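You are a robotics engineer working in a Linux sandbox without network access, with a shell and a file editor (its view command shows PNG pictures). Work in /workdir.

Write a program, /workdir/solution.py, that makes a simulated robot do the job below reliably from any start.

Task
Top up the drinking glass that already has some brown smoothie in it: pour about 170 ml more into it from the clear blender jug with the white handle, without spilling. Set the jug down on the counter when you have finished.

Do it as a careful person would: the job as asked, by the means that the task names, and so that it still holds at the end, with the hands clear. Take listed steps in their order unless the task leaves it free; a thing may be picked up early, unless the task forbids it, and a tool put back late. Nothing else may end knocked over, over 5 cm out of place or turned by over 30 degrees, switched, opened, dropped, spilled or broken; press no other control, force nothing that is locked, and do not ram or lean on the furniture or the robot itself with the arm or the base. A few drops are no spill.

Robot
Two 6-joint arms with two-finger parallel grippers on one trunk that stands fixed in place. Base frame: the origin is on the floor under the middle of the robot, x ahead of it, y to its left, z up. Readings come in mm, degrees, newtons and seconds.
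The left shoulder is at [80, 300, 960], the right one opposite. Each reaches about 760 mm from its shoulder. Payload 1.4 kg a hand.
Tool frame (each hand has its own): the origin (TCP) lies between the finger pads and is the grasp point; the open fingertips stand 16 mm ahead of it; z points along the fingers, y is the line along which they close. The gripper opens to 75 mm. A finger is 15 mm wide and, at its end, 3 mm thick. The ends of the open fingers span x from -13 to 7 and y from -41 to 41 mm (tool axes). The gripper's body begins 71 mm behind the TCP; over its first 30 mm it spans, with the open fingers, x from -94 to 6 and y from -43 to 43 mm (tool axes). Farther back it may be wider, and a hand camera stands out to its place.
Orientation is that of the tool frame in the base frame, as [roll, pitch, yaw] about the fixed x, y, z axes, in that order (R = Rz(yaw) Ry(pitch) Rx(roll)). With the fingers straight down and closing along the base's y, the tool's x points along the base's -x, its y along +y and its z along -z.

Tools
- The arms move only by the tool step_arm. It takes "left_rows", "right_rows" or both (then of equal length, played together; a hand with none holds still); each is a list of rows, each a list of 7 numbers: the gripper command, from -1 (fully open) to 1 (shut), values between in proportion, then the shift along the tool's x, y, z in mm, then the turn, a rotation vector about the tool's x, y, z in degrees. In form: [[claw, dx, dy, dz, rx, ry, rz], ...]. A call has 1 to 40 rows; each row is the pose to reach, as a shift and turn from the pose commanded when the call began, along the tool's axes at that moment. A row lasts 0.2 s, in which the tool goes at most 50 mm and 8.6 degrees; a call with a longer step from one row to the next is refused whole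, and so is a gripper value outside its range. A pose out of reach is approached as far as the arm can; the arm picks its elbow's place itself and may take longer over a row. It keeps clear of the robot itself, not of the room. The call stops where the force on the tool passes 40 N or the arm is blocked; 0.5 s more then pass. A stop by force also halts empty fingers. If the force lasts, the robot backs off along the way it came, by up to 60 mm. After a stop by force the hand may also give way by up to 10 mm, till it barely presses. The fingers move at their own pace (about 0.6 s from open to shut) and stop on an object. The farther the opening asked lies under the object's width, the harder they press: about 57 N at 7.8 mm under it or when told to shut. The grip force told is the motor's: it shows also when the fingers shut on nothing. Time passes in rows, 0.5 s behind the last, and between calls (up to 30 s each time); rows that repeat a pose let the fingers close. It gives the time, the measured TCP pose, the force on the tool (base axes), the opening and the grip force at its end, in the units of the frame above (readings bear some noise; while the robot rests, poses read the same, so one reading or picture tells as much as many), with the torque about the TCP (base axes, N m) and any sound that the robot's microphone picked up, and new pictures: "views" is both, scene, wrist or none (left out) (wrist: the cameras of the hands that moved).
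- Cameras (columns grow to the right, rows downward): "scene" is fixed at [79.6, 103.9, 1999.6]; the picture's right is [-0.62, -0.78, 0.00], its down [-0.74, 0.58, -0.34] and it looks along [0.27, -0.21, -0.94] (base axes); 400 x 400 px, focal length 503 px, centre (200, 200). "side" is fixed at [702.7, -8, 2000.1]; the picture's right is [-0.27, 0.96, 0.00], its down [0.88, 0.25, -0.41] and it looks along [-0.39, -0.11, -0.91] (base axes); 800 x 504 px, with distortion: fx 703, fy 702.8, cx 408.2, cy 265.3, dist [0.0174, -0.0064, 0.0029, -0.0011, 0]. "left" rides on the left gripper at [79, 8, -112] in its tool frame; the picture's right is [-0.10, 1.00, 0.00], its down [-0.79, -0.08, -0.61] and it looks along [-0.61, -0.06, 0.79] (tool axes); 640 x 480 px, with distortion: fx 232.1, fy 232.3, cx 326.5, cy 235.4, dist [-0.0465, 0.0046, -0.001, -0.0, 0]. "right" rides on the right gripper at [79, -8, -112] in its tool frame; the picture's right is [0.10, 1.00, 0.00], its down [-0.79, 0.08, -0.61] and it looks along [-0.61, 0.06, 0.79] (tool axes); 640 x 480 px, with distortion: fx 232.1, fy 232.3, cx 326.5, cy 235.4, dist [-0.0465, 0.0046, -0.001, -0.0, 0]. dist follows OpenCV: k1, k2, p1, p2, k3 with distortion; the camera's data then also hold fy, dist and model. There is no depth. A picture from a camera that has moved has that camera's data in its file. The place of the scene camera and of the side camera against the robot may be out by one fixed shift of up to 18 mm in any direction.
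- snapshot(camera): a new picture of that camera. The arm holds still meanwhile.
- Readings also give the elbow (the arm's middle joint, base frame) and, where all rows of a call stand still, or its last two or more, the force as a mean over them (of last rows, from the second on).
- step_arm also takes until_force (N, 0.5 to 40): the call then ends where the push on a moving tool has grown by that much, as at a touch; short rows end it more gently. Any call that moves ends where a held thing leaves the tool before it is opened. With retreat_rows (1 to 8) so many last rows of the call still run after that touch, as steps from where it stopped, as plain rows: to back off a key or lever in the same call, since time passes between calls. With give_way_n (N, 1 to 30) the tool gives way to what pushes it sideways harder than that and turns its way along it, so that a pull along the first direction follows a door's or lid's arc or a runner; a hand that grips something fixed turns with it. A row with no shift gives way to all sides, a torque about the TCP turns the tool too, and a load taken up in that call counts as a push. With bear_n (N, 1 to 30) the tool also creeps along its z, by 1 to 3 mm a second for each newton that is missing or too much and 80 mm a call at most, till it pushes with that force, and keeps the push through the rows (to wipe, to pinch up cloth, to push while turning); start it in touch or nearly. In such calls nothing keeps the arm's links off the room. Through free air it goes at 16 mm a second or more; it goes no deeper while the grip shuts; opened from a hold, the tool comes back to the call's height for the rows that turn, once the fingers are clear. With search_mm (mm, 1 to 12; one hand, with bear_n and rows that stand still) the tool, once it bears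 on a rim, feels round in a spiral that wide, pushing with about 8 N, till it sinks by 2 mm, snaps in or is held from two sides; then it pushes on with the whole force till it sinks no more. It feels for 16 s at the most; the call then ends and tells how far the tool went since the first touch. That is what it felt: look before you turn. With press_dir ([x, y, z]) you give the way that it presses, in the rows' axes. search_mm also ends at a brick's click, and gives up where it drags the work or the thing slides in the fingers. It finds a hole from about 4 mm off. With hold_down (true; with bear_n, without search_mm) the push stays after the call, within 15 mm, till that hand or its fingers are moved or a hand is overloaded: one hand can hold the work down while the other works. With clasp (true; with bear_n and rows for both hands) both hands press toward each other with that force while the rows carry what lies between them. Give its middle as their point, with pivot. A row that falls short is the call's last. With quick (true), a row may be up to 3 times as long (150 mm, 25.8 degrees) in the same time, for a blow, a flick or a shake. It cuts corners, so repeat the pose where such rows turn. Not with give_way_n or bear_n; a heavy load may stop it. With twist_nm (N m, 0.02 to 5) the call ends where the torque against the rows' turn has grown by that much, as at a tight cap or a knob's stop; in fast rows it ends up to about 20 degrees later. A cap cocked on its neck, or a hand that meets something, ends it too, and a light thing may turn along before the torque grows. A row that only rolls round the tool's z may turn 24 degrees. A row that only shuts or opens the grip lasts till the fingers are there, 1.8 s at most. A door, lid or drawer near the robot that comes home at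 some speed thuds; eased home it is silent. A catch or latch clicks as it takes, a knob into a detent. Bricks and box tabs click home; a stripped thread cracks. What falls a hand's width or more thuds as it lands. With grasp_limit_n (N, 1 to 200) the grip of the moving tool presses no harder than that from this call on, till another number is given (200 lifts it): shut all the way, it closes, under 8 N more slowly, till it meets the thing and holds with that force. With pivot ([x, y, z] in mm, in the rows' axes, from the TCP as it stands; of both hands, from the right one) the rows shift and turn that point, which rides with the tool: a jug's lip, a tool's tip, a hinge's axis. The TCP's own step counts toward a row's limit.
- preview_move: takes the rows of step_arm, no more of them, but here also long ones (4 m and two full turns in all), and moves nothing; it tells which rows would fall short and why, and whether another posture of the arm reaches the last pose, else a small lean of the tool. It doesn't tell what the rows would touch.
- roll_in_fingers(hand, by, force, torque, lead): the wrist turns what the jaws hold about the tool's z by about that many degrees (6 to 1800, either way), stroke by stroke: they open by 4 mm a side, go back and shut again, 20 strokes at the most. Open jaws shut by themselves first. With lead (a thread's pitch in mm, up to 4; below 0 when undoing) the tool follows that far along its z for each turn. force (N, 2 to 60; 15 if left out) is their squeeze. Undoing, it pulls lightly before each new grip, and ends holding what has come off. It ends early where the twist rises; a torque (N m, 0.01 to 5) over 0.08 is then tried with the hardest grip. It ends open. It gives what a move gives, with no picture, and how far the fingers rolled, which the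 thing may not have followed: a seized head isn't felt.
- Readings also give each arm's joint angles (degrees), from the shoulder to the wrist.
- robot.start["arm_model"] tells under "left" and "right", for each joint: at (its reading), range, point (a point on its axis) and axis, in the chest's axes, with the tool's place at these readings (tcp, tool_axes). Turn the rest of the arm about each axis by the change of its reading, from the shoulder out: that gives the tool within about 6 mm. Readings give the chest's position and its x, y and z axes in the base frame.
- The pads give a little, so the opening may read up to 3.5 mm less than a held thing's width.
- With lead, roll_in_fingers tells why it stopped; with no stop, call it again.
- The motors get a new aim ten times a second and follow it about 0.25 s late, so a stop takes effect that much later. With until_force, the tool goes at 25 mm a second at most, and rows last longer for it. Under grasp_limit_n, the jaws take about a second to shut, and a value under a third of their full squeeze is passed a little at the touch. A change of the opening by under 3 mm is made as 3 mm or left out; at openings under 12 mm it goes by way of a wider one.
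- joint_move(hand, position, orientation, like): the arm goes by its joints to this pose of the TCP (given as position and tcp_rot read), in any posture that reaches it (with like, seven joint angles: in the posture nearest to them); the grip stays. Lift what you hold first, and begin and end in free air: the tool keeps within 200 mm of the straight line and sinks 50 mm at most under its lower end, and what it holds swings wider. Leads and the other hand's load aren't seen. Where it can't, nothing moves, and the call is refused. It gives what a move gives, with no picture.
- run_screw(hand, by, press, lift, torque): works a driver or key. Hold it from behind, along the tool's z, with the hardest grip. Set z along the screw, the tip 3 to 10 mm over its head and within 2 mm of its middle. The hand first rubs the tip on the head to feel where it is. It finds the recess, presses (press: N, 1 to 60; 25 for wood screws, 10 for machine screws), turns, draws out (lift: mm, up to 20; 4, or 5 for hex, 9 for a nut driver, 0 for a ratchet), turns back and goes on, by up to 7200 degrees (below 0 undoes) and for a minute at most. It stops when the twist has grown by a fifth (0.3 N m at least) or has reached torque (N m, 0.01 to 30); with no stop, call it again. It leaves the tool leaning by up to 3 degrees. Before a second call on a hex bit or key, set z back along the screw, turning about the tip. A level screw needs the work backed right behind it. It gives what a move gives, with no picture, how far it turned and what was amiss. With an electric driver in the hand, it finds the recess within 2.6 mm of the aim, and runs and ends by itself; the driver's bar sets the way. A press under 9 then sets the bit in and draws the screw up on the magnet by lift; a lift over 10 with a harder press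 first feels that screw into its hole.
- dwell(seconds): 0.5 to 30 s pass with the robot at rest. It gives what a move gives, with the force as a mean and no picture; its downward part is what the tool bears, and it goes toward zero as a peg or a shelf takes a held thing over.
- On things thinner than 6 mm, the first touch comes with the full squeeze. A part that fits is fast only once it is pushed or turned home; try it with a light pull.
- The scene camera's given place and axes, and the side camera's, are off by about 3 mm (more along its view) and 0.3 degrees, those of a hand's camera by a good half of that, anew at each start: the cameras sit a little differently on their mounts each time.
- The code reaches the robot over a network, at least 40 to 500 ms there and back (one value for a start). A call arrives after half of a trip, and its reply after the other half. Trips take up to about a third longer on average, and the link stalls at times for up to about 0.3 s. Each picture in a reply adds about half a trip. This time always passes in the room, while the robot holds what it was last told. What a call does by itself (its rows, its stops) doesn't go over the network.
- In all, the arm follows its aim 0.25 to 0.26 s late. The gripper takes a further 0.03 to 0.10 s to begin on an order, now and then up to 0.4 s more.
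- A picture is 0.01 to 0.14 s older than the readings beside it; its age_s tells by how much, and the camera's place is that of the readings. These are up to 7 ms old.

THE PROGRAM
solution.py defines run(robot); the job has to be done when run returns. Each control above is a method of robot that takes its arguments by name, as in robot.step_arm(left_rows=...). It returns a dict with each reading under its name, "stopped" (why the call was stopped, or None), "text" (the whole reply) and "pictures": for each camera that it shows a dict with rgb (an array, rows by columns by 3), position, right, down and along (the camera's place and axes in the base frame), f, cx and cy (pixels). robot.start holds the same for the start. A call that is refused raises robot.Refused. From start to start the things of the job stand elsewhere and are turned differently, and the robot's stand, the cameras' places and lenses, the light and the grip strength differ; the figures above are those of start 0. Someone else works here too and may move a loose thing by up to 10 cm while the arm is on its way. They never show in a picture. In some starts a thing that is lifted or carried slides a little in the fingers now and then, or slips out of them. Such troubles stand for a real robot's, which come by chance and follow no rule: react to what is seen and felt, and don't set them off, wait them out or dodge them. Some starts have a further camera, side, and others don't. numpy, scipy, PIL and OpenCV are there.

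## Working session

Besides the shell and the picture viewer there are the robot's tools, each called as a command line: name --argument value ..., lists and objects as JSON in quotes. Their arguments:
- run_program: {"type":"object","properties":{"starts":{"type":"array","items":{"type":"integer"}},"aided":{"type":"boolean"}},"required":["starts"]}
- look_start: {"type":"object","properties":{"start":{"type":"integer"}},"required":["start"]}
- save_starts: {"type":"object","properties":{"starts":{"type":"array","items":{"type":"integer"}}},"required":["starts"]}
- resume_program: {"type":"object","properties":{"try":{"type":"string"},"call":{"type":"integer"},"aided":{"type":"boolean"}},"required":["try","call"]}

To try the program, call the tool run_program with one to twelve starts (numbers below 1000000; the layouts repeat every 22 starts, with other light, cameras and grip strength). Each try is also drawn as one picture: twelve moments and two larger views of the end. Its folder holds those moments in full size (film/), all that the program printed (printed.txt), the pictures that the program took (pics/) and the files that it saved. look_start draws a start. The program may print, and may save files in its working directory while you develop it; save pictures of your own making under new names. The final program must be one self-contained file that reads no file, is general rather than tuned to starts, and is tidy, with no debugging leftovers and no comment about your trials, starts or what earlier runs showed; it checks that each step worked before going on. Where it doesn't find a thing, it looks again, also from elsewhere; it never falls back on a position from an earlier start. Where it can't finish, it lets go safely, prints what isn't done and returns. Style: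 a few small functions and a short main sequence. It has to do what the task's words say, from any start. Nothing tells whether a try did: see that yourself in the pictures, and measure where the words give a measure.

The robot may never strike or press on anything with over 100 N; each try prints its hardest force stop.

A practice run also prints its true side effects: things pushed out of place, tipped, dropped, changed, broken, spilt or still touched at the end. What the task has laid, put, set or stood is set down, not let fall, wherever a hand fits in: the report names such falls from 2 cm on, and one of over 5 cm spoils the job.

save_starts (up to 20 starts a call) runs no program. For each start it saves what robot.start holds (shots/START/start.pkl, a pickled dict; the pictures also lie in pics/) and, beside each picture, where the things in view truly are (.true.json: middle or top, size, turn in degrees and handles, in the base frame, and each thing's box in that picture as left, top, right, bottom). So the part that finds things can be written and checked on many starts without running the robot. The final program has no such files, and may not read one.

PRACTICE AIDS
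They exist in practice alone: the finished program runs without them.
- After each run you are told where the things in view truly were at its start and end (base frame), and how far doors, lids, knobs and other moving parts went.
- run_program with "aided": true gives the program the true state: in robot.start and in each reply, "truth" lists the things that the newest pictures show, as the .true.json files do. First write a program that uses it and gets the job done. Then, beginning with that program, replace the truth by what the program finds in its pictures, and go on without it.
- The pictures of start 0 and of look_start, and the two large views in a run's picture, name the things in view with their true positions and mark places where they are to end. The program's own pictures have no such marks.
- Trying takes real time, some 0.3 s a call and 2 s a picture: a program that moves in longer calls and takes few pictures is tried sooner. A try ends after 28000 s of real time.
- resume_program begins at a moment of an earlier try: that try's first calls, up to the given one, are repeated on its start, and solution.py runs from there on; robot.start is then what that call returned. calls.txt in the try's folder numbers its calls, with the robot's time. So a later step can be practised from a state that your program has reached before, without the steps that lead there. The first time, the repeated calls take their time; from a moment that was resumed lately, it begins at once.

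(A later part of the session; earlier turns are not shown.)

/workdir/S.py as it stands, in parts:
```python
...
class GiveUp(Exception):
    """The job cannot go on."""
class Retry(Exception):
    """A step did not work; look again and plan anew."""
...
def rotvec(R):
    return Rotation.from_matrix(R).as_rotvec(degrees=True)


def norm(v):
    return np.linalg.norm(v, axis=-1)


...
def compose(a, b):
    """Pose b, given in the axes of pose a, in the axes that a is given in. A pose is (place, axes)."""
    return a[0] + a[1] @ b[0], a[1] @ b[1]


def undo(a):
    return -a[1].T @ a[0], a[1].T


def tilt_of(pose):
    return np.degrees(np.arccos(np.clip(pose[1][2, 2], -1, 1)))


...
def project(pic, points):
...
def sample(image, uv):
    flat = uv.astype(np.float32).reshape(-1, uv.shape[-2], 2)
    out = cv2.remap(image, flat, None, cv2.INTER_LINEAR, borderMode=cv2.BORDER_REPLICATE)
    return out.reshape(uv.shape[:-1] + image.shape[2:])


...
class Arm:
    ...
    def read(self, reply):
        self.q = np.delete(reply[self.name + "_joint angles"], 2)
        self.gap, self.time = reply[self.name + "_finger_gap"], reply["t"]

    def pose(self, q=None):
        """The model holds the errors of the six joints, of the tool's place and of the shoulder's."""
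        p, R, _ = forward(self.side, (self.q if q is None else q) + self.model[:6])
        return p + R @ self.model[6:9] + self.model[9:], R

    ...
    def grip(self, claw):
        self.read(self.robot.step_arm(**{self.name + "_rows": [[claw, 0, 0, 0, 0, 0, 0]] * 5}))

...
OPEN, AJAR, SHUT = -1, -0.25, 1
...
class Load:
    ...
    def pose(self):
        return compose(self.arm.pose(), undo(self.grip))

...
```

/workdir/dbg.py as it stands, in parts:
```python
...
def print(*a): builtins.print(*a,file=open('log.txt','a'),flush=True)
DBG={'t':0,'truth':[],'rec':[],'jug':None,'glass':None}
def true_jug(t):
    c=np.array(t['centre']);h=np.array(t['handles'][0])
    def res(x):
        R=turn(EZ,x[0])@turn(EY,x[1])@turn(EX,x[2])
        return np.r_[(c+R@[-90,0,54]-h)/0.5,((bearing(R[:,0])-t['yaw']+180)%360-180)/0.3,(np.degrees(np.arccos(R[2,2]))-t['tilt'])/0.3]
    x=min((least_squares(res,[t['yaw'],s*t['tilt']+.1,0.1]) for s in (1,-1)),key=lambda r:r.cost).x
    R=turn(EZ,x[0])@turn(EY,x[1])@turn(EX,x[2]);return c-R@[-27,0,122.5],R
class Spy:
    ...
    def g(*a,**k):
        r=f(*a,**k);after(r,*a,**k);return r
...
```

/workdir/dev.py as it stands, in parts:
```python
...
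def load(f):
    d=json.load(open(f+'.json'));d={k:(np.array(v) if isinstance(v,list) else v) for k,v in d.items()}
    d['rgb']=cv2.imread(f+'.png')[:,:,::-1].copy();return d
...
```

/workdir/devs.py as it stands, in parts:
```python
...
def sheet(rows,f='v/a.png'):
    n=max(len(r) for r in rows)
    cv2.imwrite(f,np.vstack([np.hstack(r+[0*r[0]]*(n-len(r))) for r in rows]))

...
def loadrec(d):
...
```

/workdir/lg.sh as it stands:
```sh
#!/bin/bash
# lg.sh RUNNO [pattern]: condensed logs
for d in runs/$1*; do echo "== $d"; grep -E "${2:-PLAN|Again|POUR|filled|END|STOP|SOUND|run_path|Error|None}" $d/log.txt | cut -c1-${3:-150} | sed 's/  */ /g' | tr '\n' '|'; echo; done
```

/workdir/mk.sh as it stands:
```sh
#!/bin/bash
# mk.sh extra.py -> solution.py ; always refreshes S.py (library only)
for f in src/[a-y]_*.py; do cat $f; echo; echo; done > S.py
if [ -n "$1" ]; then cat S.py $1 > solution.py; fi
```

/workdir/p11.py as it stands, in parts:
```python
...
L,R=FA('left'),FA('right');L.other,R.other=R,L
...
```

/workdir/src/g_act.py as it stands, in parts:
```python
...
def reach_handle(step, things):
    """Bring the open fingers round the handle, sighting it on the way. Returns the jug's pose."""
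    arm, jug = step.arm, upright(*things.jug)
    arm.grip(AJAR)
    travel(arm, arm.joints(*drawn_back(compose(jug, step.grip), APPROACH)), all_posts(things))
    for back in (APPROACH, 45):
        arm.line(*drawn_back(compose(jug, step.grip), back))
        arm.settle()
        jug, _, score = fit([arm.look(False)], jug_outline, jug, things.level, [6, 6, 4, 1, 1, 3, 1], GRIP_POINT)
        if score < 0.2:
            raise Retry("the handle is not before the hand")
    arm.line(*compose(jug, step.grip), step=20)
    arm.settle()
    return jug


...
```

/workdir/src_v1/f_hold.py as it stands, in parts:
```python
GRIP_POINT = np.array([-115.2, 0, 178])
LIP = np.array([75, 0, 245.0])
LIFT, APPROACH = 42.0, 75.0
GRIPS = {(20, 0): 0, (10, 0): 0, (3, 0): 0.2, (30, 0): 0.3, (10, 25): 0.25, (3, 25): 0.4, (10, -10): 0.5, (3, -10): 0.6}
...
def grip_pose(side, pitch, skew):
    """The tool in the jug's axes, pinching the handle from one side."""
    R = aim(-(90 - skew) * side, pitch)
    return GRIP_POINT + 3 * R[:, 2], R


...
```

```bash
cd /workdir; ./lg.sh 036 | cut -c1-900; echo; sed 's/  */ /g' runs/036_start7/log.txt | cut -c1-160 | head -24; grep inhand runs/036_start7/moves.txt | sed 's/  */ /g' | cut -c1-200 | tail -12
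```

```text
== runs/036_start11
PLAN L+ p10 s0 POUR 30 (2.73)|74 POUR brim 67.5 have 100 goal 276|114 filled 86.5 ml 275|END 144.8 glass +164 jug -168|
== runs/036_start12
PLAN L+ p10 s0 POUR 40 (3.11)|Again: the jug has slipped in the fingers|PLAN L+ p10 s0 POUR 40 (2.99)|92 POUR brim 69.0 have 103 goal 277|Again: the jug has shifted over the glass|PLAN L+ p10 s0 POUR 40 (3.01)|Again: the jug has slipped in the fingers|PLAN L+ p10 s0 POUR 30 (2.96)|215 POUR brim 69.5 have 118 goal 277|252 filled 88.1 ml 282|END 272.8 glass +178 jug -167|
== runs/036_start3
6 find 3 [0.17, 0.44] None true yaw 124.0 tilt 0 [521.0, -297.0, 1063.0] [547. 56. 940.]|PLAN R+ p10 s0 POUR 80 (2.12)|84 POUR brim 69.5 have 102 goal 278|139 filled 88.4 ml 283|168 find 3 [0.17, 0.48] None true yaw 125.0 tilt 0 [518.0, -297.0, 1063.0] [547. 56. 940.]|176 find 3 [0.11, 0.22] None true yaw 125.0 tilt 0 [518.0, -297.0, 1063.0] [547. 56. 940.]|184 find 3 [0.18, 0.45] None true yaw 125.0 tilt 0 [518.0, -297.0, 1063.0] [547. 56. 940.]|192 find 3 [0.19, 0.48] None true yaw 125.0 tilt 0 [518.0, -297.0, 1063.0] [547. 56. 940.]|200 find 3 [0.12, 0.22] None true yaw 125.0 tilt 0 [518.0, -297.0, 1063.0] [547. 56. 940.]|209 find 3 [0.19, 0.45] None true yaw 125.0 tilt 0 [518.0, -297.0, 1063.0] [547. 56. 940.]|<run_path>.GiveUp: the jug and the glass are not both to be seen ['run', 'run', 'survey'] [0.45, 0.37]|END 208.7 glass +1 jug --9|
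== runs/036_start5
PLAN L- p3 s25 turn -61 (6.57)|21 find 3 [0.36, 0.25] None true yaw -102.0 tilt 0 [640.0, -109.0, 1063.0] [597. 157. 940.]|Again: the things are no longer where they were|PLAN L- p3 s25 turn -61 (6.39)|35 find 3 [0.36, 0.23] None true yaw -102.0 tilt 0 [640.0, -109.0, 1063.0] [597. 157. 940.]|Again: the things are no longer where they were|PLAN L- p3 s25 turn -61 (6.51)|49 find 3 [0.37, 0.24] None true yaw -102.0 tilt 0 [640.0, -109.0, 1063.0] [597. 157. 940.]|Again: the things are no longer where they were|PLAN L- p3 s25 turn -61 (6.38)|63 find 3 [0.37, 0.25] None true yaw -102.0 tilt 0 [640.0, -109.0, 1063.0] [597. 157. 940.]|Again: the things are no longer where they were|PLAN L- p3 s25 turn -61 (6.50)|76 find 3 [0.36, 0.28] None true yaw -102.0 tilt 0 [640.0, -109.0, 1063.0] [597. 157. 940.]|Again: the things are no longer where they were|PLAN L- p3 s25 turn -61 (6.45)|PLAN R- p10 s0
== runs/036_start6
PLAN R- p10 s0 POUR 10 (3.35)|67 POUR brim 67.0 have 100 goal 277|108 filled 88.5 ml 283|END 138.5 glass +177 jug -172|
== runs/036_start7
PLAN R+ p10 s25 turn 37 (4.73)|Again: the jug has slipped in the fingers|PLAN R+ p20 s0 turn 46 (4.68)|74 sight None [0.17, 0.17] true yaw -3.0 tilt 45 [598.0, -208.0, 1080.0]| STOPPED 75.8 stopped (right hand): the held thing left the tool; the commanded pose is now the measured one|76 sight None [0.06, 0.08] true yaw 31.0 tilt 88 [474.0, -299.0, 991.0]|Again: the jug has slipped in the fingers|82 find 3 [0.24, 0.44] None true yaw 30.0 tilt 88 [471.0, -301.0, 990.0] [698. 181. 940.]|89 find 3 [0.25, 0.43] None true yaw 30.0 tilt 88 [471.0, -301.0, 990.0] [698. 181. 940.]|95 find 3 [0.21, 0.44] None true yaw 30.0 tilt 88 [471.0, -301.0, 990.0] [698. 181. 940.]|<run_path>.GiveUp: no hand can take the jug's handle and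 pour from here ['run', 'run', 'g', 'next_step'] [0.16, 0.17]|END 101.8 glass +2 jug -378|
== runs/036_start8
PLAN R+ p20 s0 turn 55 (4.21)|PLAN L+ p3 s0 POUR 30 (3.31)|114 filled 122.9 ml 446|PLAN L+ p3 s0 POUR 30 (3.11)|163 sight None [0.12, 0.19] true yaw 61.0 tilt 25 [509.0, -90.0, 1084.0]|164 sight None [0.15, 0.14] true yaw 37.0 tilt 15 [510.0, -56.0, 1077.0]|167 sight None [0.18, 0.19] true yaw 31.0 tilt 13 [507.0, -48.0, 1116.0]|168 sight None [0.17, 0.16] true yaw 37.0 tilt 14 [530.0, -86.0, 1108.0]|Again: the jug has slipped in the fingers|PLAN L+ p3 s0 POUR 30 (3.36)|212 sight None [0.17, 0.19] true yaw 21.0 tilt 15 [504.0, 61.0, 1108.0]|213 sight None [0.14, 0.18] true yaw 13.0 tilt 15 [509.0, 98.0, 1107.0]|Again: the jug has slipped in the fingers|PLAN R+ p20 s0 turn 60 (4.12)| STOPPED 263.2 stopped (right hand): the held thing left the tool; the commanded pose is now the measured one|Again: the right arm did not get there: stopped (right hand): the held thing left the tool; the com
== runs/036_start9
PLAN L- p3 s-10 turn -136 (4.94)|PLAN L- p10 s0 POUR -60 (3.10)|120 POUR brim 70.5 have 101 goal 278|165 filled 87.6 ml 280|END 195.6 glass +177 jug -176|

5 find 3 [0.45, 0.44] [ 609.1 -132. 55.2] 106.4 [710.5 188.1] 40.4 true yaw 55.0 tilt 0 [583.0, -163.0, 1063.0] [698. 181. 940.]
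PLAN R+ p10 s25 turn 37 (4.73)
10 find 3 [0.42, 0.46] [ 609.7 -132.3 54.8] 107.1 [710.8 188.1] 40.5 true yaw 55.0 tilt 0 [583.0, -163.0, 1063.0] [698. 181. 940.]
24 reach [0.56, 0.54] [ 612.9 -134.8 939.3] 55 true yaw 55.0 tilt 0 [583.0, -163.0, 1063.0]
29 check [0.25, 0.32] gap 16.8 [ 1.2 -1.6 9.8] [12.3 2.5 10.7] err [-6.6 -0.8 -2.7] [0.9 1.2 0.8] 9
31 check [0.42, 0.42] gap 16.9 [ 3.1 -3.1 9.8] [16.5 2.6 15.3] err [ 3.9 1.3 -1.4] [-0.2 -1.1 -2.1] 3
31 check [0.42, 0.33] gap 16.9 [ 3.5 -3.2 10.8] [18.3 4.2 17.8] err [-9. -0. -5.] [ 1.9 0.8 -0.1] 3
32 check [0.42, 0.3] gap 16.9 [ 2.5 -2.8 9.9] [18.3 3. 18.3] err [-4.4 3.6 -3.3] [ 1.2 -0.3 -0.1] 1
Again: the jug has slipped in the fingers
48 find 3 [0.45, 0.44] [ 598.9 -122.7 58.4] 106.9 [710.5 188. ] 40.1 true yaw 59.0 tilt 0 [573.0, -154.0, 1063.0] [698. 181. 940.]
PLAN R+ p20 s0 turn 46 (4.68)
54 find 3 [0.43, 0.42] [ 599.2 -123.1 58.2] 106.5 [710.4 188.1] 40.7 true yaw 59.0 tilt 0 [573.0, -154.0, 1063.0] [698. 181. 940.]
67 reach [0.46, 0.52] [ 602.3 -123.6 938. ] 57 true yaw 59.0 tilt 0 [573.0, -154.0, 1063.0]
72 check [0.36, 0.36] gap 18.0 [ 3.2 -0. -1.4] [ 1.1 -0.3 1.3] err [-2. 1.2 -0.4] [ 0.4 -0.3 -0.1] 1
74 check [0.23, 0.28] gap 30.8 [ 6.5 -1.6 4.8] [ 3.2 24.2 -5.8] err [ 23.1 -19.4 -7.6] [-25.8 -4.1 17.7] 32
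74 sight None [0.17, 0.17] true yaw -3.0 tilt 45 [598.0, -208.0, 1080.0]
 STOPPED 75.8 stopped (right hand): the held thing left the tool; the commanded pose is now the measured one
76 sight None [0.06, 0.08] true yaw 31.0 tilt 88 [474.0, -299.0, 991.0]
Again: the jug has slipped in the fingers
82 find 3 [0.24, 0.44] None true yaw 30.0 tilt 88 [471.0, -301.0, 990.0] [698. 181. 940.]
89 find 3 [0.25, 0.43] None true yaw 30.0 tilt 88 [471.0, -301.0, 990.0] [698. 181. 940.]
95 find 3 [0.21, 0.44] None true yaw 30.0 tilt 88 [471.0, -301.0, 990.0] [698. 181. 940.]
102 find 3 [0.29, 0.44] [840.9 450.8 -25.6] 61.5 [710.5 188.1] 40.9 true yaw 30.0 tilt 88 [471.0, -301.0, 990.0] [698. 181. 940.]
<run_path>.GiveUp: no hand can take the jug's handle and pour from here ['run', 'run', 'g', 'next_step'] [0.16, 0.17]
34.7 r goal [ 22 6 115 -43 139 -11] q-goal [ 0. -0.2 0.2 -0.4 0.1 -0.4] err [-1.4 -0.8 1.1] w 10.3 gap 16.9 49.6 inhand [13.9 -7.4 6.4] [17.9 3.4 19.4] foot 16
35.5 r goal [ 22 6 116 -44 139 -11] q-goal [ 0. 0.1 -0.1 -0.7 0.1 -0.5] err [ 0. -0.3 2. ] w 10.3 gap 16.6 50.2 inhand [14.9 -9.8 11.2] [22.7 3.9 18.2] foot 8
36.3 r goal [ 22 7 117 -45 139 -11] q-goal [ 0. 0. -0.1 -0.4 0.1 0.1] err [0.1 0.1 1.6] w 10.3 gap 16.6 49.9 inhand [ 14.9 -10.3 10.4] [22.5 3.9 18.2] foot 4
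37.2 r goal [ 22 7 117 -46 139 -11] q-goal [ 0. -0.2 -0.3 0.1 0.1 0.1] err [-0.5 -0.1 3.4] w 10.3 gap 16.6 50.1 inhand [15.3 -9.6 10.7] [23.2 4.4 17.9] foot -0
38.0 r goal [ 22 7 117 -46 139 -11] q-goal [ 0.2 -0.1 -0.2 0.1 0. -0.2] err [-0.5 1.6 1.9] w 6.9 gap 16.6 49.8 inhand [17. -9.5 9.3] [22.4 3.6 17.7] foot 0
38.9 r goal [ 22 7 117 -46 139 -11] q-goal [ 0. -0. -0.2 0.1 -0.1 -0.6] err [-0. 0. 1.2] w 3.4 gap 16.6 50.5 inhand [ 15.4 -11.2 9. ] [22.6 2.8 17.9] foot 0
69.4 r goal [ 21 10 86 28 138 26] q-goal [ 0.1 0.1 -0. -0.3 -0.1 -0.2] err [0.9 1.3 0.5] w 3.1 gap 17.8 50.4 inhand [15. -4.5 -4.2] [ 0.2 -0.7 1. ] foot -0
70.3 r goal [ 21 10 85 28 138 26] q-goal [ 0. 0.2 0. -0.4 -0.1 0. ] err [ 1.5 0.8 -0.6] w 6.1 gap 17.8 49.9 inhand [14.7 -4.8 -3.5] [ 0.4 -0.3 1.4] foot -0
71.2 r goal [ 21 10 85 29 138 26] q-goal [ 0. 0.1 0.4 -0.9 -0.2 0.1] err [ 1.8 1.2 -2.1] w 9.0 gap 17.8 49.9 inhand [15.2 -4.8 -3. ] [ 0.4 -0.1 1.3] foot -0
72.0 r goal [ 21 11 79 34 138 26] q-goal [-0.1 -0.4 1.2 -2. -0.2 -0.1] err [ 2.1 0.3 -0.1] w 10.2 gap 18.0 49.3 inhand [14.2 -5.1 -2.8] [0.7 0.2 1.2] foot 22
73.5 r goal [ 22 14 72 38 141 27] q-goal [-0.2 -0.2 -0.4 -2.9 -1.5 1.5] err [ 7.9 6. 10.7] w 10.2 gap 30.8 13.9 inhand [16.9 -1.7 5.9] [ 7.3 24.1 -1.9] foot 7
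75.8 r goal [ 17 1 90 8 125 41] q-goal [0. 0. 0. 0. 0. 0.] err [0. 0. 0.] w 10.2 gap 0.0 33.6 inhand [-18.8 177.6 -79.7] [ 82.2 38.9 -84.3] foot 4
```

View /workdir/runs/036_start7/film.png

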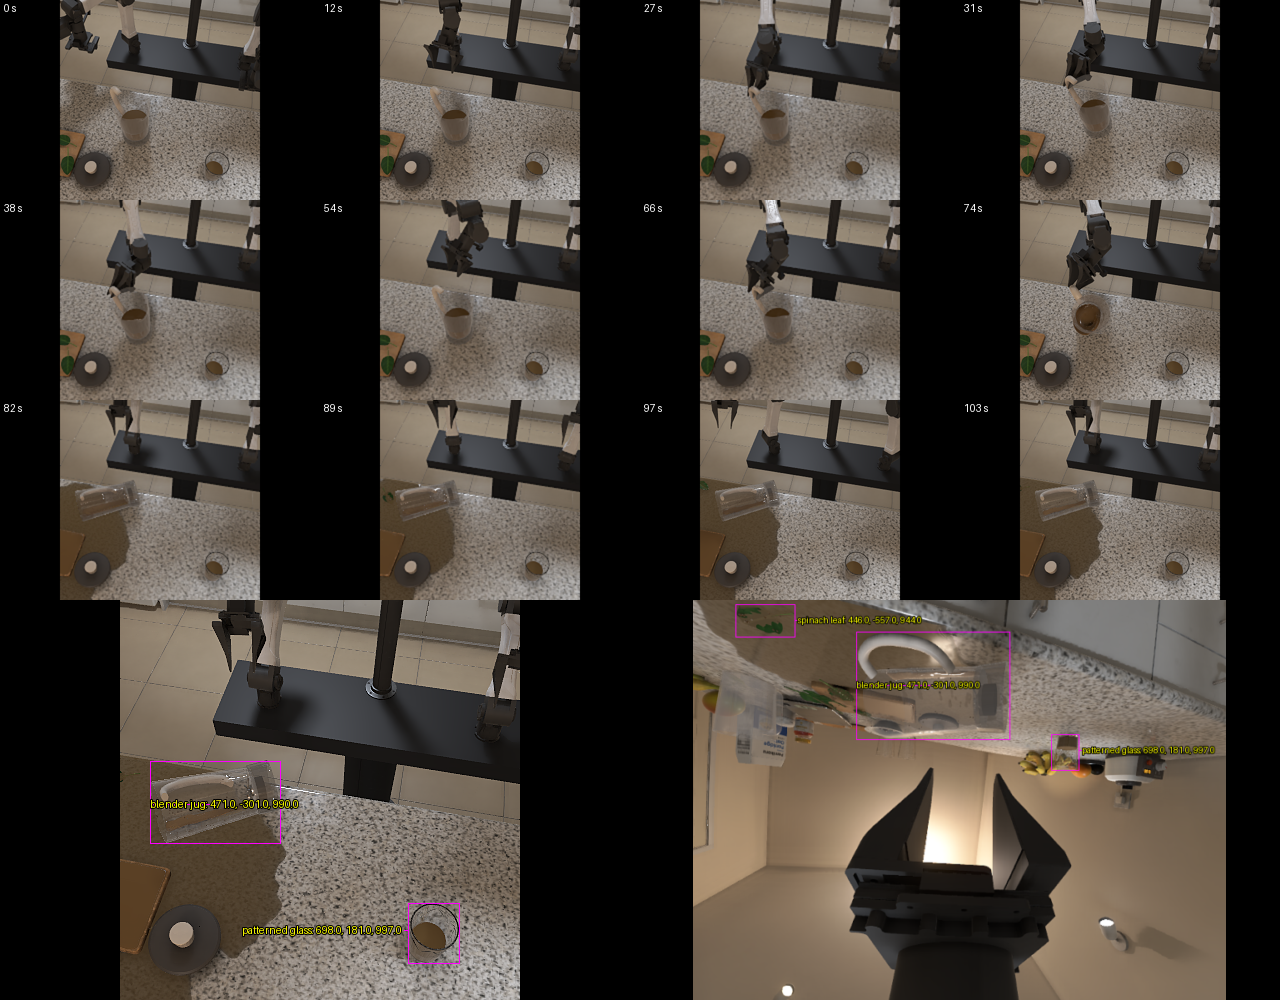

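```bash
cd /workdir && cat > ps.py <<'E'
import sys,glob,re,numpy as np
for d in sorted(sum([glob.glob(f'runs/{a}*') for a in sys.argv[1:]],[])):
    prev=None;print('==',d)
    for l in open(d+'/moves.txt'):
        m=re.search(r'^([\d.]+) (\w).* w ([\d.]+) gap ([\d.]+) ([\d.]+) inhand \[(.*?)\] \[(.*?)\] foot (-?\d+)',l)
        if not m:
            continue
        t,w,gap,f=[float(m[i]) for i in (1,3,4,5)];p=np.array(m[6].split(),float);r=np.array(m[7].split(),float)
        if prev and t-prev[0]<14 and w>3.5 and (np.linalg.norm(r-prev[4])>7 or abs(gap-prev[1])>1.2 or f<40):
            print(f'  {t} {m[2]} gap {prev[1]}->{gap} F {f} foot {prev[5]}->{m[8]} dp {np.round(p-prev[3])} dr {np.round(r-prev[4])}')
        prev=(t,gap,f,p,r,m[8])
E
python3 ps.py 035 036 | cut -c1-130
```

```text
== runs/035_start0
== runs/035_start1
== runs/035_start10
== runs/035_start2
== runs/035_start21
== runs/035_start4
  29.2 l gap 16.6->16.3 F 56.8 foot -0->14 dp [-0.  0.  2.] dr [7. 2. 3.]
  72.8 l gap 16.3->16.3 F 57.3 foot 0->14 dp [0. 1. 2.] dr [11.  4.  5.]
== runs/036_start11
== runs/036_start12
  29.4 l gap 17.7->16.3 F 54.0 foot 8->12 dp [1. 0. 2.] dr [  4.   1. -10.]
  30.9 l gap 16.3->15.6 F 51.8 foot 12->31 dp [ 2. -1.  0.] dr [8. 1. 4.]
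  153.4 l gap 17.5->15.9 F 54.0 foot 8->3 dp [2. 3. 2.] dr [  3.   1. -13.]
== runs/036_start3
== runs/036_start5
  114.1 l gap 16.8->17.2 F 52.0 foot -0->11 dp [-0. -3. -1.] dr [-9.  4. -8.]
== runs/036_start6
== runs/036_start7
  29.2 r gap 16.6->16.8 F 50.1 foot 1->17 dp [-2. -2.  4.] dr [9. 3. 9.]
  32.5 r gap 16.9->16.9 F 50.2 foot 65->44 dp [-1. -1.  0.] dr [3. 1. 7.]
  73.5 r gap 18.0->30.8 F 13.9 foot 22->7 dp [3. 3. 9.] dr [ 7. 24. -3.]
  75.8 r gap 30.8->0.0 F 33.6 foot 7->4 dp [-36. 179. -86.] dr [ 75.  15. -82.]
== runs/036_start8
  159.4 l gap 16.7->22.9 F 50.3 foot 0->1 dp [-1.  2.  4.] dr [ 6. 13. -3.]
  160.6 l gap 22.9->17.6 F 55.2 foot 1->59 dp [2. 0. 2.] dr [  0. -10.  -3.]
  162.8 l gap 17.6->27.7 F 2.1 foot 47->1 dp [-4.  6. -1.] dr [ 9. 22. -4.]
  164.1 l gap 27.7->18.7 F 55.3 foot 1->1 dp [-2. -1.  5.] dr [  1. -13. -17.]
  166.8 l gap 18.3->18.3 F 54.9 foot 4->43 dp [1. 0. 1.] dr [-4. -1. -6.]
  208.6 l gap 16.7->22.9 F 41.7 foot 33->10 dp [-2.  3. -2.] dr [ 18.  19. -12.]
  209.8 l gap 22.9->16.9 F 54.9 foot 10->9 dp [-5. -2.  4.] dr [ -3. -12. -16.]
  220.9 l gap 16.9->17.2 F 55.0 foot 41->36 dp [-2.  5.  2.] dr [10. -1.  7.]
  224.7 l gap 17.2->16.9 F 55.0 foot 36->46 dp [2. 2. 0.] dr [ 8.  1. -1.]
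  262.1 r gap 16.7->23.3 F 45.7 foot 1->2 dp [-0. 10.  7.] dr [ 8. 17.  2.]
  263.2 r gap 23.3->0.0 F 39.5 foot 2->-0 dp [57. 32. 54.] dr [ -7. -12.  30.]
  341.9 l gap 16.7->27.5 F 1.3 foot 0->0 dp [-2.  3. -0.] dr [ 6. 20. -0.]
  343.1 l gap 27.5->32.6 F 0.9 foot 0->1 dp [-2.  5.  9.] dr [ 13.  16. -16.]
  343.1 l gap 32.6->32.6 F 0.9 foot 1->22 dp [ 2. -2.  1.] dr [  6. -17. -37.]
  343.1 l gap 32.6->32.6 F 0.9 foot 22->2 dp [-3.  0.  2.] dr [  4.   5. -17.]
  343.1 l gap 32.6->32.6 F 0.9 foot 2->2 dp [0. 0. 0.] dr [0. 0. 0.]
  343.1 l gap 32.6->32.6 F 0.9 foot 2->2 dp [0. 0. 0.] dr [0. 0. 0.]
  343.1 l gap 32.6->32.6 F 0.9 foot 2->2 dp [0. 0. 0.] dr [0. 0. 0.]
  343.1 l gap 32.6->32.6 F 0.9 foot 2->2 dp [0. 0. 0.] dr [0. 0. 0.]
  345.3 l gap 32.6->16.5 F 55.0 foot 2->3 dp [ -2.  -7. -10.] dr [ 5. 11. -7.]
== runs/036_start9
```

```bash
cd /workdir && sed 's/  */ /g' runs/036_start8/log.txt | grep -vE " check | lip " | cut -c1-150 | head -50; grep " lip " runs/036_start8/log.txt | head -9 | sed 's/  */ /g' | cut -c1-140; sed 's/  */ /g' runs/036_start8/moves.txt | awk '$1>155 && $1<170' | cut -c1-190
```

```text
11 find 3 [0.44, 0.45] [556.3 -97.7 115.1] 101.7 [642.3 189.9] 42.0 true yaw 115.0 tilt 0 [572.0, -111.0, 1063.0] [646. 198. 940.]
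PLAN R+ p20 s0 turn 55 (4.21)
16 find 3 [0.42, 0.39] [556.5 -97.7 115.2] 101.1 [642.9 190. ] 42.2 true yaw 115.0 tilt 0 [572.0, -111.0, 1063.0] [646. 198. 940.]
29 reach [0.51, 0.59] [559.2 -96.7 942.9] 114 true yaw 115.0 tilt 0 [572.0, -111.0, 1063.0]
57 find 3 [0.44, 0.44] [557.2 -90.1 71.9] 102.2 [642.4 189.7] 42.2 true yaw 72.0 tilt 0 [555.0, -105.0, 1063.0] [646. 198. 940.]
PLAN L+ p3 s0 POUR 30 (3.31)
64 find 3 [0.46, 0.42] [556.9 -89.8 71.7] 101.7 [639.3 187.9] 115.2 true yaw 72.0 tilt 0 [555.0, -105.0, 1063.0] [646. 198. 940.]
77 reach [0.56, 0.59] [556.1 -89.6 940.1] 71 true yaw 72.0 tilt 0 [555.0, -105.0, 1063.0]
114 filled 122.9 ml 446
136 find 3 [0.46, 0.44] [552.8 -89.8 70.3] 101.5 [642.5 189.7] 42.1 true yaw 71.0 tilt 0 [550.0, -105.0, 1063.0] [646. 198. 940.]
PLAN L+ p3 s0 POUR 30 (3.11)
142 find 3 [0.47, 0.42] [552.8 -89.6 70.3] 101.5 [641.9 189.4] 113.1 true yaw 71.0 tilt 0 [550.0, -105.0, 1063.0] [646. 198. 940.]
154 reach [0.58, 0.59] [547.1 -88.5 939.7] 72 true yaw 71.0 tilt 0 [550.0, -105.0, 1063.0]
163 sight None [0.12, 0.19] true yaw 61.0 tilt 25 [509.0, -90.0, 1084.0]
164 sight None [0.15, 0.14] true yaw 37.0 tilt 15 [510.0, -56.0, 1077.0]
167 sight None [0.18, 0.19] true yaw 31.0 tilt 13 [507.0, -48.0, 1116.0]
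168 sight None [0.17, 0.16] true yaw 37.0 tilt 14 [530.0, -86.0, 1108.0]
Again: the jug has slipped in the fingers
180 find 3 [0.43, 0.45] [548.1 -63.1 80.1] 101.8 [642.5 189.8] 42.1 true yaw 81.0 tilt 0 [549.0, -78.0, 1063.0] [646. 198. 940.]
PLAN L+ p3 s0 POUR 30 (3.36)
187 find 3 [0.42, 0.41] [548.1 -62.8 80.3] 100.9 [642. 191.] 40.2 true yaw 81.0 tilt 0 [549.0, -78.0, 1063.0] [646. 198. 940.]
200 reach [0.61, 0.63] [547. -62.9 939.4] 80 true yaw 81.0 tilt 0 [549.0, -78.0, 1063.0]
212 sight None [0.17, 0.19] true yaw 21.0 tilt 15 [504.0, 61.0, 1108.0]
213 sight None [0.14, 0.18] true yaw 13.0 tilt 15 [509.0, 98.0, 1107.0]
Again: the jug has slipped in the fingers
241 find 3 [0.4, 0.44] [542. -73.5 114. ] 101.7 [642.5 189.7] 42.2 true yaw 114.0 tilt 0 [556.0, -86.0, 1063.0] [646. 198. 940.]
PLAN R+ p20 s0 turn 60 (4.12)
246 find 3 [0.42, 0.36] [541.8 -73.1 114.1] 101.3 [642.1 189.9] 42.8 true yaw 114.0 tilt 0 [556.0, -86.0, 1063.0] [646. 198. 940.]
257 reach [0.52, 0.57] [542.3 -70.1 941.7] 113 true yaw 115.0 tilt 0 [557.0, -87.0, 1063.0]
 STOPPED 263.2 stopped (right hand): the held thing left the tool; the commanded pose is now the measured one
Again: the right arm did not get there: stopped (right hand): the held thing left the tool; the commanded pose is now the measured one
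269 find 3 [0.41, 0.44] [571.2 -88.8 140.5] 101.6 [642.4 189.7] 42.1 true yaw 140.0 tilt 0 [595.0, -95.0, 1063.0] [646. 198. 940.]
PLAN R+ p3 s0 turn 62 (4.55)
275 find 3 [0.4, 0.34] [571.7 -88.5 140.3] 101.4 [641.9 189.6] 42.3 true yaw 140.0 tilt 0 [595.0, -95.0, 1063.0] [646. 198. 940.]
288 reach [0.57, 0.56] [573.6 -89. 939.2] 140 true yaw 140.0 tilt 0 [595.0, -95.0, 1063.0]
317 find 3 [0.42, 0.45] [573.9 -85.1 61.3] 101.6 [642.4 189.6] 42.0 true yaw 62.0 tilt 0 [568.0, -98.0, 1063.0] [646. 198. 940.]
PLAN L+ p3 s0 POUR 30 (3.05)
323 find 3 [0.43, 0.42] [573.2 -85.1 61.7] 101.8 [639.3 188.5] 115.1 true yaw 62.0 tilt 0 [568.0, -98.0, 1063.0] [646. 198. 940.]
337 reach [0.58, 0.59] [569.1 -82.5 940.9] 63 true yaw 62.0 tilt 0 [568.0, -98.0, 1063.0]
343 sight None [0.18, 0.15] true yaw 15.0 tilt 24 [602.0, -131.0, 1096.0]
343 sight None [0.14, 0.12] true yaw 0.0 tilt 29 [599.0, -150.0, 1080.0]
Again: the jug has slipped in the fingers
355 find 3 [0.4, 0.43] [560.7 -28.1 -30.9] 101.4 [642.4 189.9] 42.0 true yaw -30.0 tilt 0 [546.0, -8.0, 1063.0] [646. 198. 940.]
PLAN R- p10 s25 turn 11 (4.41)
360 find 3 [0.41, 0.41] [560.2 -27.3 -30.7] 101.6 [642.6 190.2] 42.2 true yaw -30.0 tilt 0 [546.0, -8.0, 1063.0] [646. 198. 940.]
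372 reach [0.52, 0.52] [557.9 -25.6 941.4] -30 true yaw -30.0 tilt 0 [546.0, -8.0, 1063.0]
400 find 3 [0.43, 0.44] [560.8 -27.8 10.8] 100.6 [642.5 189.7] 42.1 true yaw 11.0 tilt 0 [543.0, -24.0, 1063.0] [646. 198. 940.]
END 399.6 glass +0 jug -9
95.9 lip [0.38, 0.33, 0.35] 1 114.0 ml 401 tilt 0.0 2.5 0 seen [-70.5 -22.8 286.2] true [-59.2 -39.2 288.7] [ 0.8 10.3 9.6] [-2.5 -2. 5.9]
97.4 lip [0.37, 0.31, 0.31] 1 113.8 ml 400 tilt 10.4 9.5 10 seen [-51.4 -42.8 280.5] true [-47.4 -49.4 281. ] [ 0.7 9.5 10.1] [-1.1 -2.8 3. 
98.8 lip [0.38, 0.36, 0.35] 1 113.8 ml 400 tilt 20.8 20.8 21 seen [-39.1 -34.4 260.5] true [-37.1 -38.4 259.6] [ 0.2 11.3 12.8] [ 1.4 -2.9 1
100.3 lip [0.38, 0.38, 0.38] 1 113.4 ml 398 tilt 31.2 31.5 32 seen [-31.8 -14.8 240. ] true [-28.6 -17.7 237.5] [ 0.4 12.3 11.9] [ 0.9 -3.5 
101.7 lip [0.38, 0.39, 0.38] 1 113.7 ml 400 tilt 41.7 41.9 42 seen [-17.2 -6.9 211.5] true [-13.4 -14.7 207.2] [ 0.3 12.8 10. ] [ 0.4 -3.4 2
103.2 lip [0.35, 0.38, 0.38] 1 113.6 ml 399 tilt 52.1 52.0 52 seen [ -1.1 -7.3 181.4] true [ -1.3 -8.6 179.4] [ 1.6 14.9 6.8] [ 1.2 -3.6 0.5
104.6 lip [0.34, 0.37, 0.37] 1 112.8 ml 395 tilt 62.5 62.1 63 seen [ -6.1 -4.7 150.5] true [ -9.5 -6.8 142.9] [ 2.2 14.3 5.4] [ 1.5 -3.9 0.7
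105.9 lip [0.35, 0.36, 0.35] 1 113.7 ml 400 tilt 62.5 61.1 62 seen [ -5. -3. 154.6] true [ -8.3 -6.7 145.2] [ 3.3 14.6 5.9] [ 1.4 -4.5 1.2]
218.0 lip [0.46, 0.24, 0.25] 1 42.3 ml 105 tilt 0.0 4.6 15 seen [-60. -51.8 298.9] true [ -32.3 -113.8 285.1] [-2.5 2.4 13.4] [ 4.3 1.9 -13.
157.0 l goal [ 55 43 53 -4 125 8] q-goal [-0.1 -0.1 0.1 -0.2 0. 0.3] err [0.6 0.8 1.4] w 2.9 gap 16.7 55.2 inhand [-7.7 6.1 5.9] [-0.4 -4.8 -1.3] foot -0
157.8 l goal [ 55 44 52 -3 125 8] q-goal [ 0. 0.3 -0.6 0.4 0.1 0.6] err [ 0.3 -0.7 0.2] w 5.9 gap 16.7 55.2 inhand [-9.2 6.7 6.8] [-0.1 -4.9 -1.2] foot 0
158.6 l goal [ 55 44 51 -3 125 8] q-goal [-0.1 0.1 -0.1 -0.1 0. 0.4] err [1. 0.2 0.1] w 8.6 gap 16.7 55.0 inhand [-8.1 6.3 8.7] [ 0.1 -4.8 -1.2] foot 0
159.4 l goal [ 55 45 44 3 125 8] q-goal [-0.3 -0.4 -0.8 -1.4 0.4 -3.2] err [ 3.6 5.9 15.5] w 9.8 gap 22.9 50.3 inhand [-9.5 8.7 12.5] [ 6.5 8.6 -4.6] foot 1
160.6 l goal [ 57 45 43 -4 131 -8] q-goal [-0.3 -0.1 -0.5 1.1 -1.6 0.8] err [ 0.5 -2.1 0.8] w 9.8 gap 17.6 55.2 inhand [-7.9 8.8 14.9] [ 7. -1.3 -7.4] foot 59
161.7 l goal [ 57 44 44 -5 132 0] q-goal [-0.1 0.8 -1.1 -0.6 -0.1 -0.1] err [ 2.3 -1.4 1.8] w 9.8 gap 17.6 55.0 inhand [-6.4 7.3 15.7] [ 8.2 -1.9 -5.4] foot 47
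162.8 l goal [ 56 25 76 -16 124 1] q-goal [-0.4 0.7 -1.3 -0.2 0.9 -2.4] err [6.1 4.2 4. ] w 9.8 gap 27.7 2.1 inhand [-10. 13.1 14.8] [17.4 20.1 -8.9] foot 1
164.1 l goal [ 53 11 94 -20 114 2] q-goal [ 0.4 1.1 -0.3 0.9 -0.2 -0.5] err [ -0.9 -6.5 -11.5] w 9.8 gap 18.7 55.3 inhand [-12. 12.1 19.9] [ 18.5 7.1 -26.1] foot 1
165.3 l goal [ 48 -1 107 -21 102 3] q-goal [ 0.2 0.7 0.1 0.1 0.6 -0.2] err [ 1.9 -1.5 -7.2] w 9.8 gap 18.3 55.4 inhand [-14.5 11.1 18. ] [ 22. 7.7 -23.5] foot 4
166.8 l goal [ 54 9 92 -14 112 -4] q-goal [-0.1 -1.8 1.6 -0.8 -1. 0.5] err [-5.3 4.3 6.2] w 9.8 gap 18.3 54.9 inhand [-13.7 11.4 19.3] [ 17.6 7. -29.1] foot 43
168.1 l goal [ 57 24 73 -10 122 -5] q-goal [-0.1 -0.9 1.1 0.5 -0.4 0.6] err [-2.3 2.3 -2. ] w 9.8 gap 18.3 54.9 inhand [-12.3 11.9 19.8] [ 17. 6.5 -30.6] foot 35
169.5 l goal [ 58 45 39 2 130 -5] q-goal [-0.2 -0.4 1.1 -0.2 -0.6 0.3] err [ 0.7 0.3 -3. ] w 9.8 gap 18.0 54.9 inhand [-12.9 12. 19. ] [ 18.5 6.6 -29.3] foot 35
169.5 l goal [ 58 44 41 2 129 -5] q-goal [0. 0. 0. 0. 0. 0.] err [0. 0. 0.] w 9.8 gap 18.0 54.9 inhand [-13.1 10.9 16.7] [ 18.4 6.9 -29.5] foot 37
169.5 l goal [ 58 44 41 2 129 -5] q-goal [0. 0. 0. 0. 0. 0.] err [0. 0. 0.] w 9.8 gap 18.0 54.9 inhand [-13.1 10.9 16.7] [ 18.4 6.9 -29.5] foot 37
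169.5 l goal [ 58 44 41 2 129 -5] q-goal [0. 0. 0. 0. 0. 0.] err [0. 0. 0.] w 9.8 gap 18.0 54.9 inhand [-13.1 10.9 16.7] [ 18.4 6.9 -29.5] foot 37
169.5 l goal [ 58 44 41 2 129 -5] q-goal [0. 0. 0. 0. 0. 0.] err [0. 0. 0.] w 9.8 gap 18.0 54.9 inhand [-13.1 10.9 16.7] [ 18.4 6.9 -29.5] foot 37
169.5 l goal [ 58 44 41 2 129 -5] q-goal [0. 0. 0. 0. 0. 0.] err [0. 0. 0.] w 9.8 gap 18.0 54.9 inhand [-13.1 10.9 16.7] [ 18.4 6.9 -29.5] foot 37
```

```bash
cd /workdir && python3 - <<'E'
from devs import *
F=loadrec('runs/036_start6');p=F[0]['pics'][0];P,R=p['tool']
ims=[]
for y in (37.5,-37.5):
    z,x=np.meshgrid(np.arange(-100,30,0.25),np.arange(-110,30,0.25))
    pts=np.dstack([x,np.full_like(x,y),z])
    im=sample(p['rgb'],project(p,P+pts@R.T)).astype(np.float32)
    im=np.clip(255*(im/255)**0.5*1.3,0,255).astype(np.uint8)[...,::-1].copy()
    for v in range(-100,30,20):
        c=int((v+100)*4);im[:12,c]=(0,0,255);cv2.putText(im,str(v),(c,25),0,0.4,(0,0,255));r=int((v+110)*4);im[r,-12:]=(0,0,255);cv2.putText(im,str(v),(470,r),0,0.4,(0,0,255))
    ims.append(im)
sheet([ims])
E
```

```text
(no output)
```

View /workdir/v/a.png

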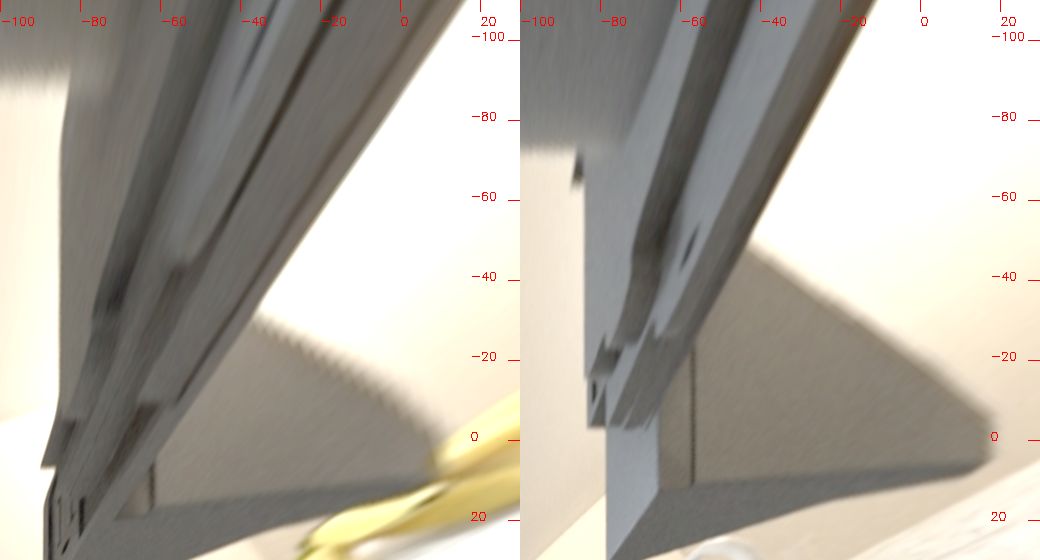

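```bash
cd /workdir && cat p11.py; python3 - <<'E'
s=open('src/f_hold.py').read()
s=s.replace("LIFT, APPROACH = 42.0, 75.0","HOLD = np.array([-10, 0, -32.0])\nLIFT, APPROACH = 42.0, 95.0")
s=s.replace('''    """The tool in the jug's axes, pinching the handle from one side."""''','''    """The tool in the jug's axes, from one side, with one finger well through the handle's loop."""''')
s=s.replace("return GRIP_POINT + 3 * R[:, 2], R","return GRIP_POINT - R @ HOLD, R")
open('src/f_hold.py','w').write(s)
s=open('src/g_act.py').read()
s=s.replace("for back in (APPROACH, 45):","for back in (APPROACH, 72):")
open('src/g_act.py','w').write(s)
E
./mk.sh; timeout 550 python3 p11.py 2>&1 | cut -c1-170
```

```text
from devs import *
from p10 import lay
import sys
class FA(Arm):
    def __init__(s,name):
        s.name=name;s.side=SIDE[name];s.model=np.zeros(12)
L,R=FA('left'),FA('right');L.other,R.other=R,L
def name(st):
    z=st.grip[1][:,2];b=bearing(z);return f"{st.arm.name[0].upper()}{'+' if b<0 else '-'} p{np.degrees(np.arcsin(-z[2])):.0f} s{90-abs(b):.0f} {'POUR' if st.lookout is not None else 'turn'} {(st.yaw+180)%360-180:.0f} ({st.cost:.2f})"
def show(jug,g):
    o=''
    for k in range(5):
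        th=Things(jug,100,np.r_[g[:2],940],41)
        try: st=next_step((L,R),th)
        except GiveUp as e: return o+'GIVEUP'
        o+=name(st)+' ; '
        if st.lookout is not None:
            q=st.lookout
            p,Rr=st.arm.other.pose(q);e=p+Rr@[79,0,-112]-th.glass
            return o+f'watch {bearing(e):.0f} {np.hypot(*e[:2]):.0f} ask {(bearing(Rr[:,2])-bearing(-e)+180)%360-180:.0f}'
        jug=np.r_[jug[:2],st.yaw]
if __name__=='__main__':
  for s in range(22):
    t=time.time();jug,g=lay(s);print(s,round(jug[2]),show(jug,g),round(time.time()-t,1))
0 111 R+ p10 s0 POUR 90 (2.08) ; watch 162 300 ask -2 2.4
1 -155 L- p10 s-10 turn -95 (6.39) ; R- p10 s0 POUR 0 (2.77) ; watch 121 302 ask -13 4.3
2 91 R+ p10 s25 turn 43 (4.19) ; L+ p10 s0 POUR 30 (2.70) ; watch -101 362 ask 13 3.0
3 124 R+ p10 s0 POUR 80 (2.03) ; watch 171 360 ask -1 1.9
4 -27 GIVEUP 0.6
5 -102 R- p3 s-10 turn -54 (8.20) ; R- p10 s25 turn 12 (6.11) ; L+ p3 s0 POUR 30 (3.62) ; watch -101 430 ask 1 2.3
6 -112 R- p10 s0 POUR 10 (3.18) ; watch 131 302 ask -13 2.3
7 55 GIVEUP 0.6
8 115 R+ p20 s0 turn 55 (4.22) ; L+ p3 s0 POUR 30 (2.99) ; watch -111 430 ask 1 2.6
9 -173 L- p3 s-10 turn -137 (5.45) ; L- p10 s0 POUR -50 (3.00) ; watch -141 360 ask 1 2.7
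10 2 L+ p10 s0 POUR 20 (2.76) ; watch -111 362 ask 13 1.8
11 -4 L+ p3 s0 POUR 20 (2.81) ; watch -111 362 ask 13 0.9
12 15 L+ p10 s0 POUR 30 (3.15) ; watch -101 362 ask 13 1.0
13 -11 R- p10 s25 turn -53 (4.66) ; R- p3 s0 POUR 0 (3.17) ; watch 111 302 ask -13 3.4
14 -105 R- p10 s0 turn -27 (6.63) ; L+ p3 s25 turn 9 (5.35) ; L+ p3 s0 POUR 20 (3.34) ; watch -101 430 ask 1 2.4
15 85 R+ p10 s0 POUR 80 (2.05) ; watch 171 360 ask -1 2.0
16 -2 L+ p3 s0 POUR 30 (3.08) ; watch -111 430 ask 1 1.1
17 96 R+ p10 s0 POUR 80 (1.96) ; watch 171 360 ask -1 1.8
18 74 R+ p20 s0 turn 56 (4.21) ; L+ p10 s0 POUR 40 (2.93) ; watch -111 430 ask 1 2.7
19 7 L+ p10 s0 POUR 20 (2.95) ; watch -101 302 ask 13 1.8
20 4 L+ p10 s0 POUR 40 (2.80) ; watch -101 430 ask 1 1.4
21 82 R+ p20 s0 turn 52 (4.09) ; L+ p3 s0 POUR 30 (2.82) ; watch -101 430 ask 1 2.7
```

```bash
cd /workdir && cat > x9.py <<'E'
_pick=pick_up
def loosen(load,rows):
    a=load.arm;r=a.robot;g0=a.gap
    def state(tag):
        j=true_jug(DBG['jug']);g=compose(undo(j),a.pose());print('TEST',tag,'gap',a.gap,'tilt',DBG['jug']['tilt'],'inhand',g[0]-DBG['grip'][0],rotvec(DBG['grip'][1]@g[1].T),f"foot {j[0][2]-940-50*np.sin(np.radians(tilt_of(j))):.0f}")
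    state('held')
    a.read(r.step_arm(**{a.name+'_rows':[[1-2*(g0+16)/75,0,0,0,0,0,0]]*rows}));state('loose')
    a.grip(SHUT);state('shut')
N=[0]
def pick_up(load):
    _pick(load);N[0]+=1
    loosen(load,5)
    raise Retry('test')
_ns=next_step
def next_step(*a):
    if N[0]>=2: raise GiveUp('test over')
    return _ns(*a)
E
cat dbg.py x9.py > d2.py; ./mk.sh d2.py
```

```text
(no output)
```

run_program --starts '[10,0,21,2]' --aided true

```text
start 10: the program ran to its end; ended at 118 s after 138 calls; force stops 0; side effects: jug tipped; jug on the floor; spilled 480 ml or g; something was spilt; picture: runs/037_start10/film.png
truly, at the start (base frame, mm): blender jug middle [489.0, -174.0, 1063.0], turned 2.0 degrees; patterned glass middle [557.0, 82.0, 997.0], turned -6.0 degrees; top left drawer middle [624.0, 445.0, 813.0], slid to 0.0 (shut 0.0, open 475.0); pulse button middle [653.0, 540.0, 986.0], slid to -0.0 (shut 0.0, open 4.0)
truly, at the end (base frame, mm): blender jug middle [-338.0, -494.0, 50.0], turned 137.0 degrees; patterned glass middle [557.0, 82.0, 997.0], turned -6.0 degrees
truly, parts that move: top left drawer slides from 0 (shut) to 475 (open) mm: 0 at the start, 0 to 0 on the way, 0 at the end; pulse button slides from 0 (shut) to 4 (open) mm: -0 at the start, -0 to -0 on the way, -0 at the end

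start 0: the program ran to its end; ended at 104 s after 114 calls; force stops 0; side effects: none; picture: runs/037_start0/film.png
truly, at the start (base frame, mm): blender jug middle [451.0, -132.0, 1063.0], turned 111.0 degrees; patterned glass middle [437.0, 62.0, 997.0], turned 128.0 degrees; top left drawer middle [574.0, 445.0, 813.0], slid to 0.0 (shut 0.0, open 475.0); pulse button middle [603.0, 540.0, 986.0], slid to -0.0 (shut 0.0, open 4.0); blender speed dial middle [597.0, 600.0, 993.0], turned to 0.0 degrees (shut 0.0, open 135.0); spinach leaf middle [643.0, -413.0, 960.0], turned -101.0 degrees; spinach leaf middle [656.0, -536.0, 958.0], turned -124.0 degrees
truly, at the end (base frame, mm): blender jug middle [525.0, -121.0, 1063.0], turned 101.0 degrees; patterned glass middle [437.0, 62.0, 997.0], turned 128.0 degrees
truly, parts that move: top left drawer slides from 0 (shut) to 475 (open) mm: 0 at the start, 0 to 0 on the way, 0 at the end; pulse button slides from 0 (shut) to 4 (open) mm: -0 at the start, -0 to -0 on the way, -0 at the end; blender speed dial turns from 0 (shut) to 135 (open) degrees: 0 at the start, 0 to 0 on the way, 0 at the end

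start 21: the program ran to its end; ended at 104 s after 114 calls; force stops 0; side effects: none; picture: runs/037_start21/film.png
truly, at the start (base frame, mm): blender jug middle [493.0, -170.0, 1063.0], turned 82.0 degrees; patterned glass middle [627.0, 173.0, 997.0], turned -30.0 degrees; top left drawer middle [574.0, 495.0, 813.0], slid to 0.0 (shut 0.0, open 475.0); pulse button middle [603.0, 590.0, 986.0], slid to -0.0 (shut 0.0, open 4.0); spinach leaf middle [643.0, -363.0, 960.0], turned -101.0 degrees; spinach leaf middle [656.0, -486.0, 958.0], turned -124.0 degrees; dish cloth middle [465.0, -828.0, 941.0], its own corners [[350.0, -784.0, 941.0], [351.0, -785.0, 943.0], [569.0, -769.0, 943.0], [569.0, -767.0, 941.0]], 52% lying open
truly, at the end (base frame, mm): blender jug middle [485.0, -234.0, 1063.0], turned 60.0 degrees; patterned glass middle [627.0, 173.0, 997.0], turned -30.0 degrees; spinach leaf middle [643.0, -363.0, 960.0], turned -101.0 degrees
truly, parts that move: top left drawer slides from 0 (shut) to 475 (open) mm: 0 at the start, 0 to 0 on the way, 0 at the end; pulse button slides from 0 (shut) to 4 (open) mm: -0 at the start, -0 to -0 on the way, -0 at the end

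start 2: the program ran to its end; ended at 79 s after 89 calls; force stops 0; side effects: none; picture: runs/037_start2/film.png
truly, at the start (base frame, mm): blender jug middle [509.0, -165.0, 1063.0], turned 91.0 degrees; patterned glass middle [541.0, 142.0, 997.0], turned 66.0 degrees; top left drawer middle [624.0, 445.0, 813.0], slid to 0.0 (shut 0.0, open 475.0); pulse button middle [653.0, 540.0, 986.0], slid to -0.0 (shut 0.0, open 4.0)
truly, at the end (base frame, mm): blender jug middle [582.0, -186.0, 1063.0], turned 166.0 degrees; patterned glass middle [541.0, 142.0, 997.0], turned 66.0 degrees
truly, parts that move: top left drawer slides from 0 (shut) to 475 (open) mm: 0 at the start, 0 to 0 on the way, 0 at the end; pulse button slides from 0 (shut) to 4 (open) mm: -0 at the start, -0 to -0 on the way, -0 at the end
```

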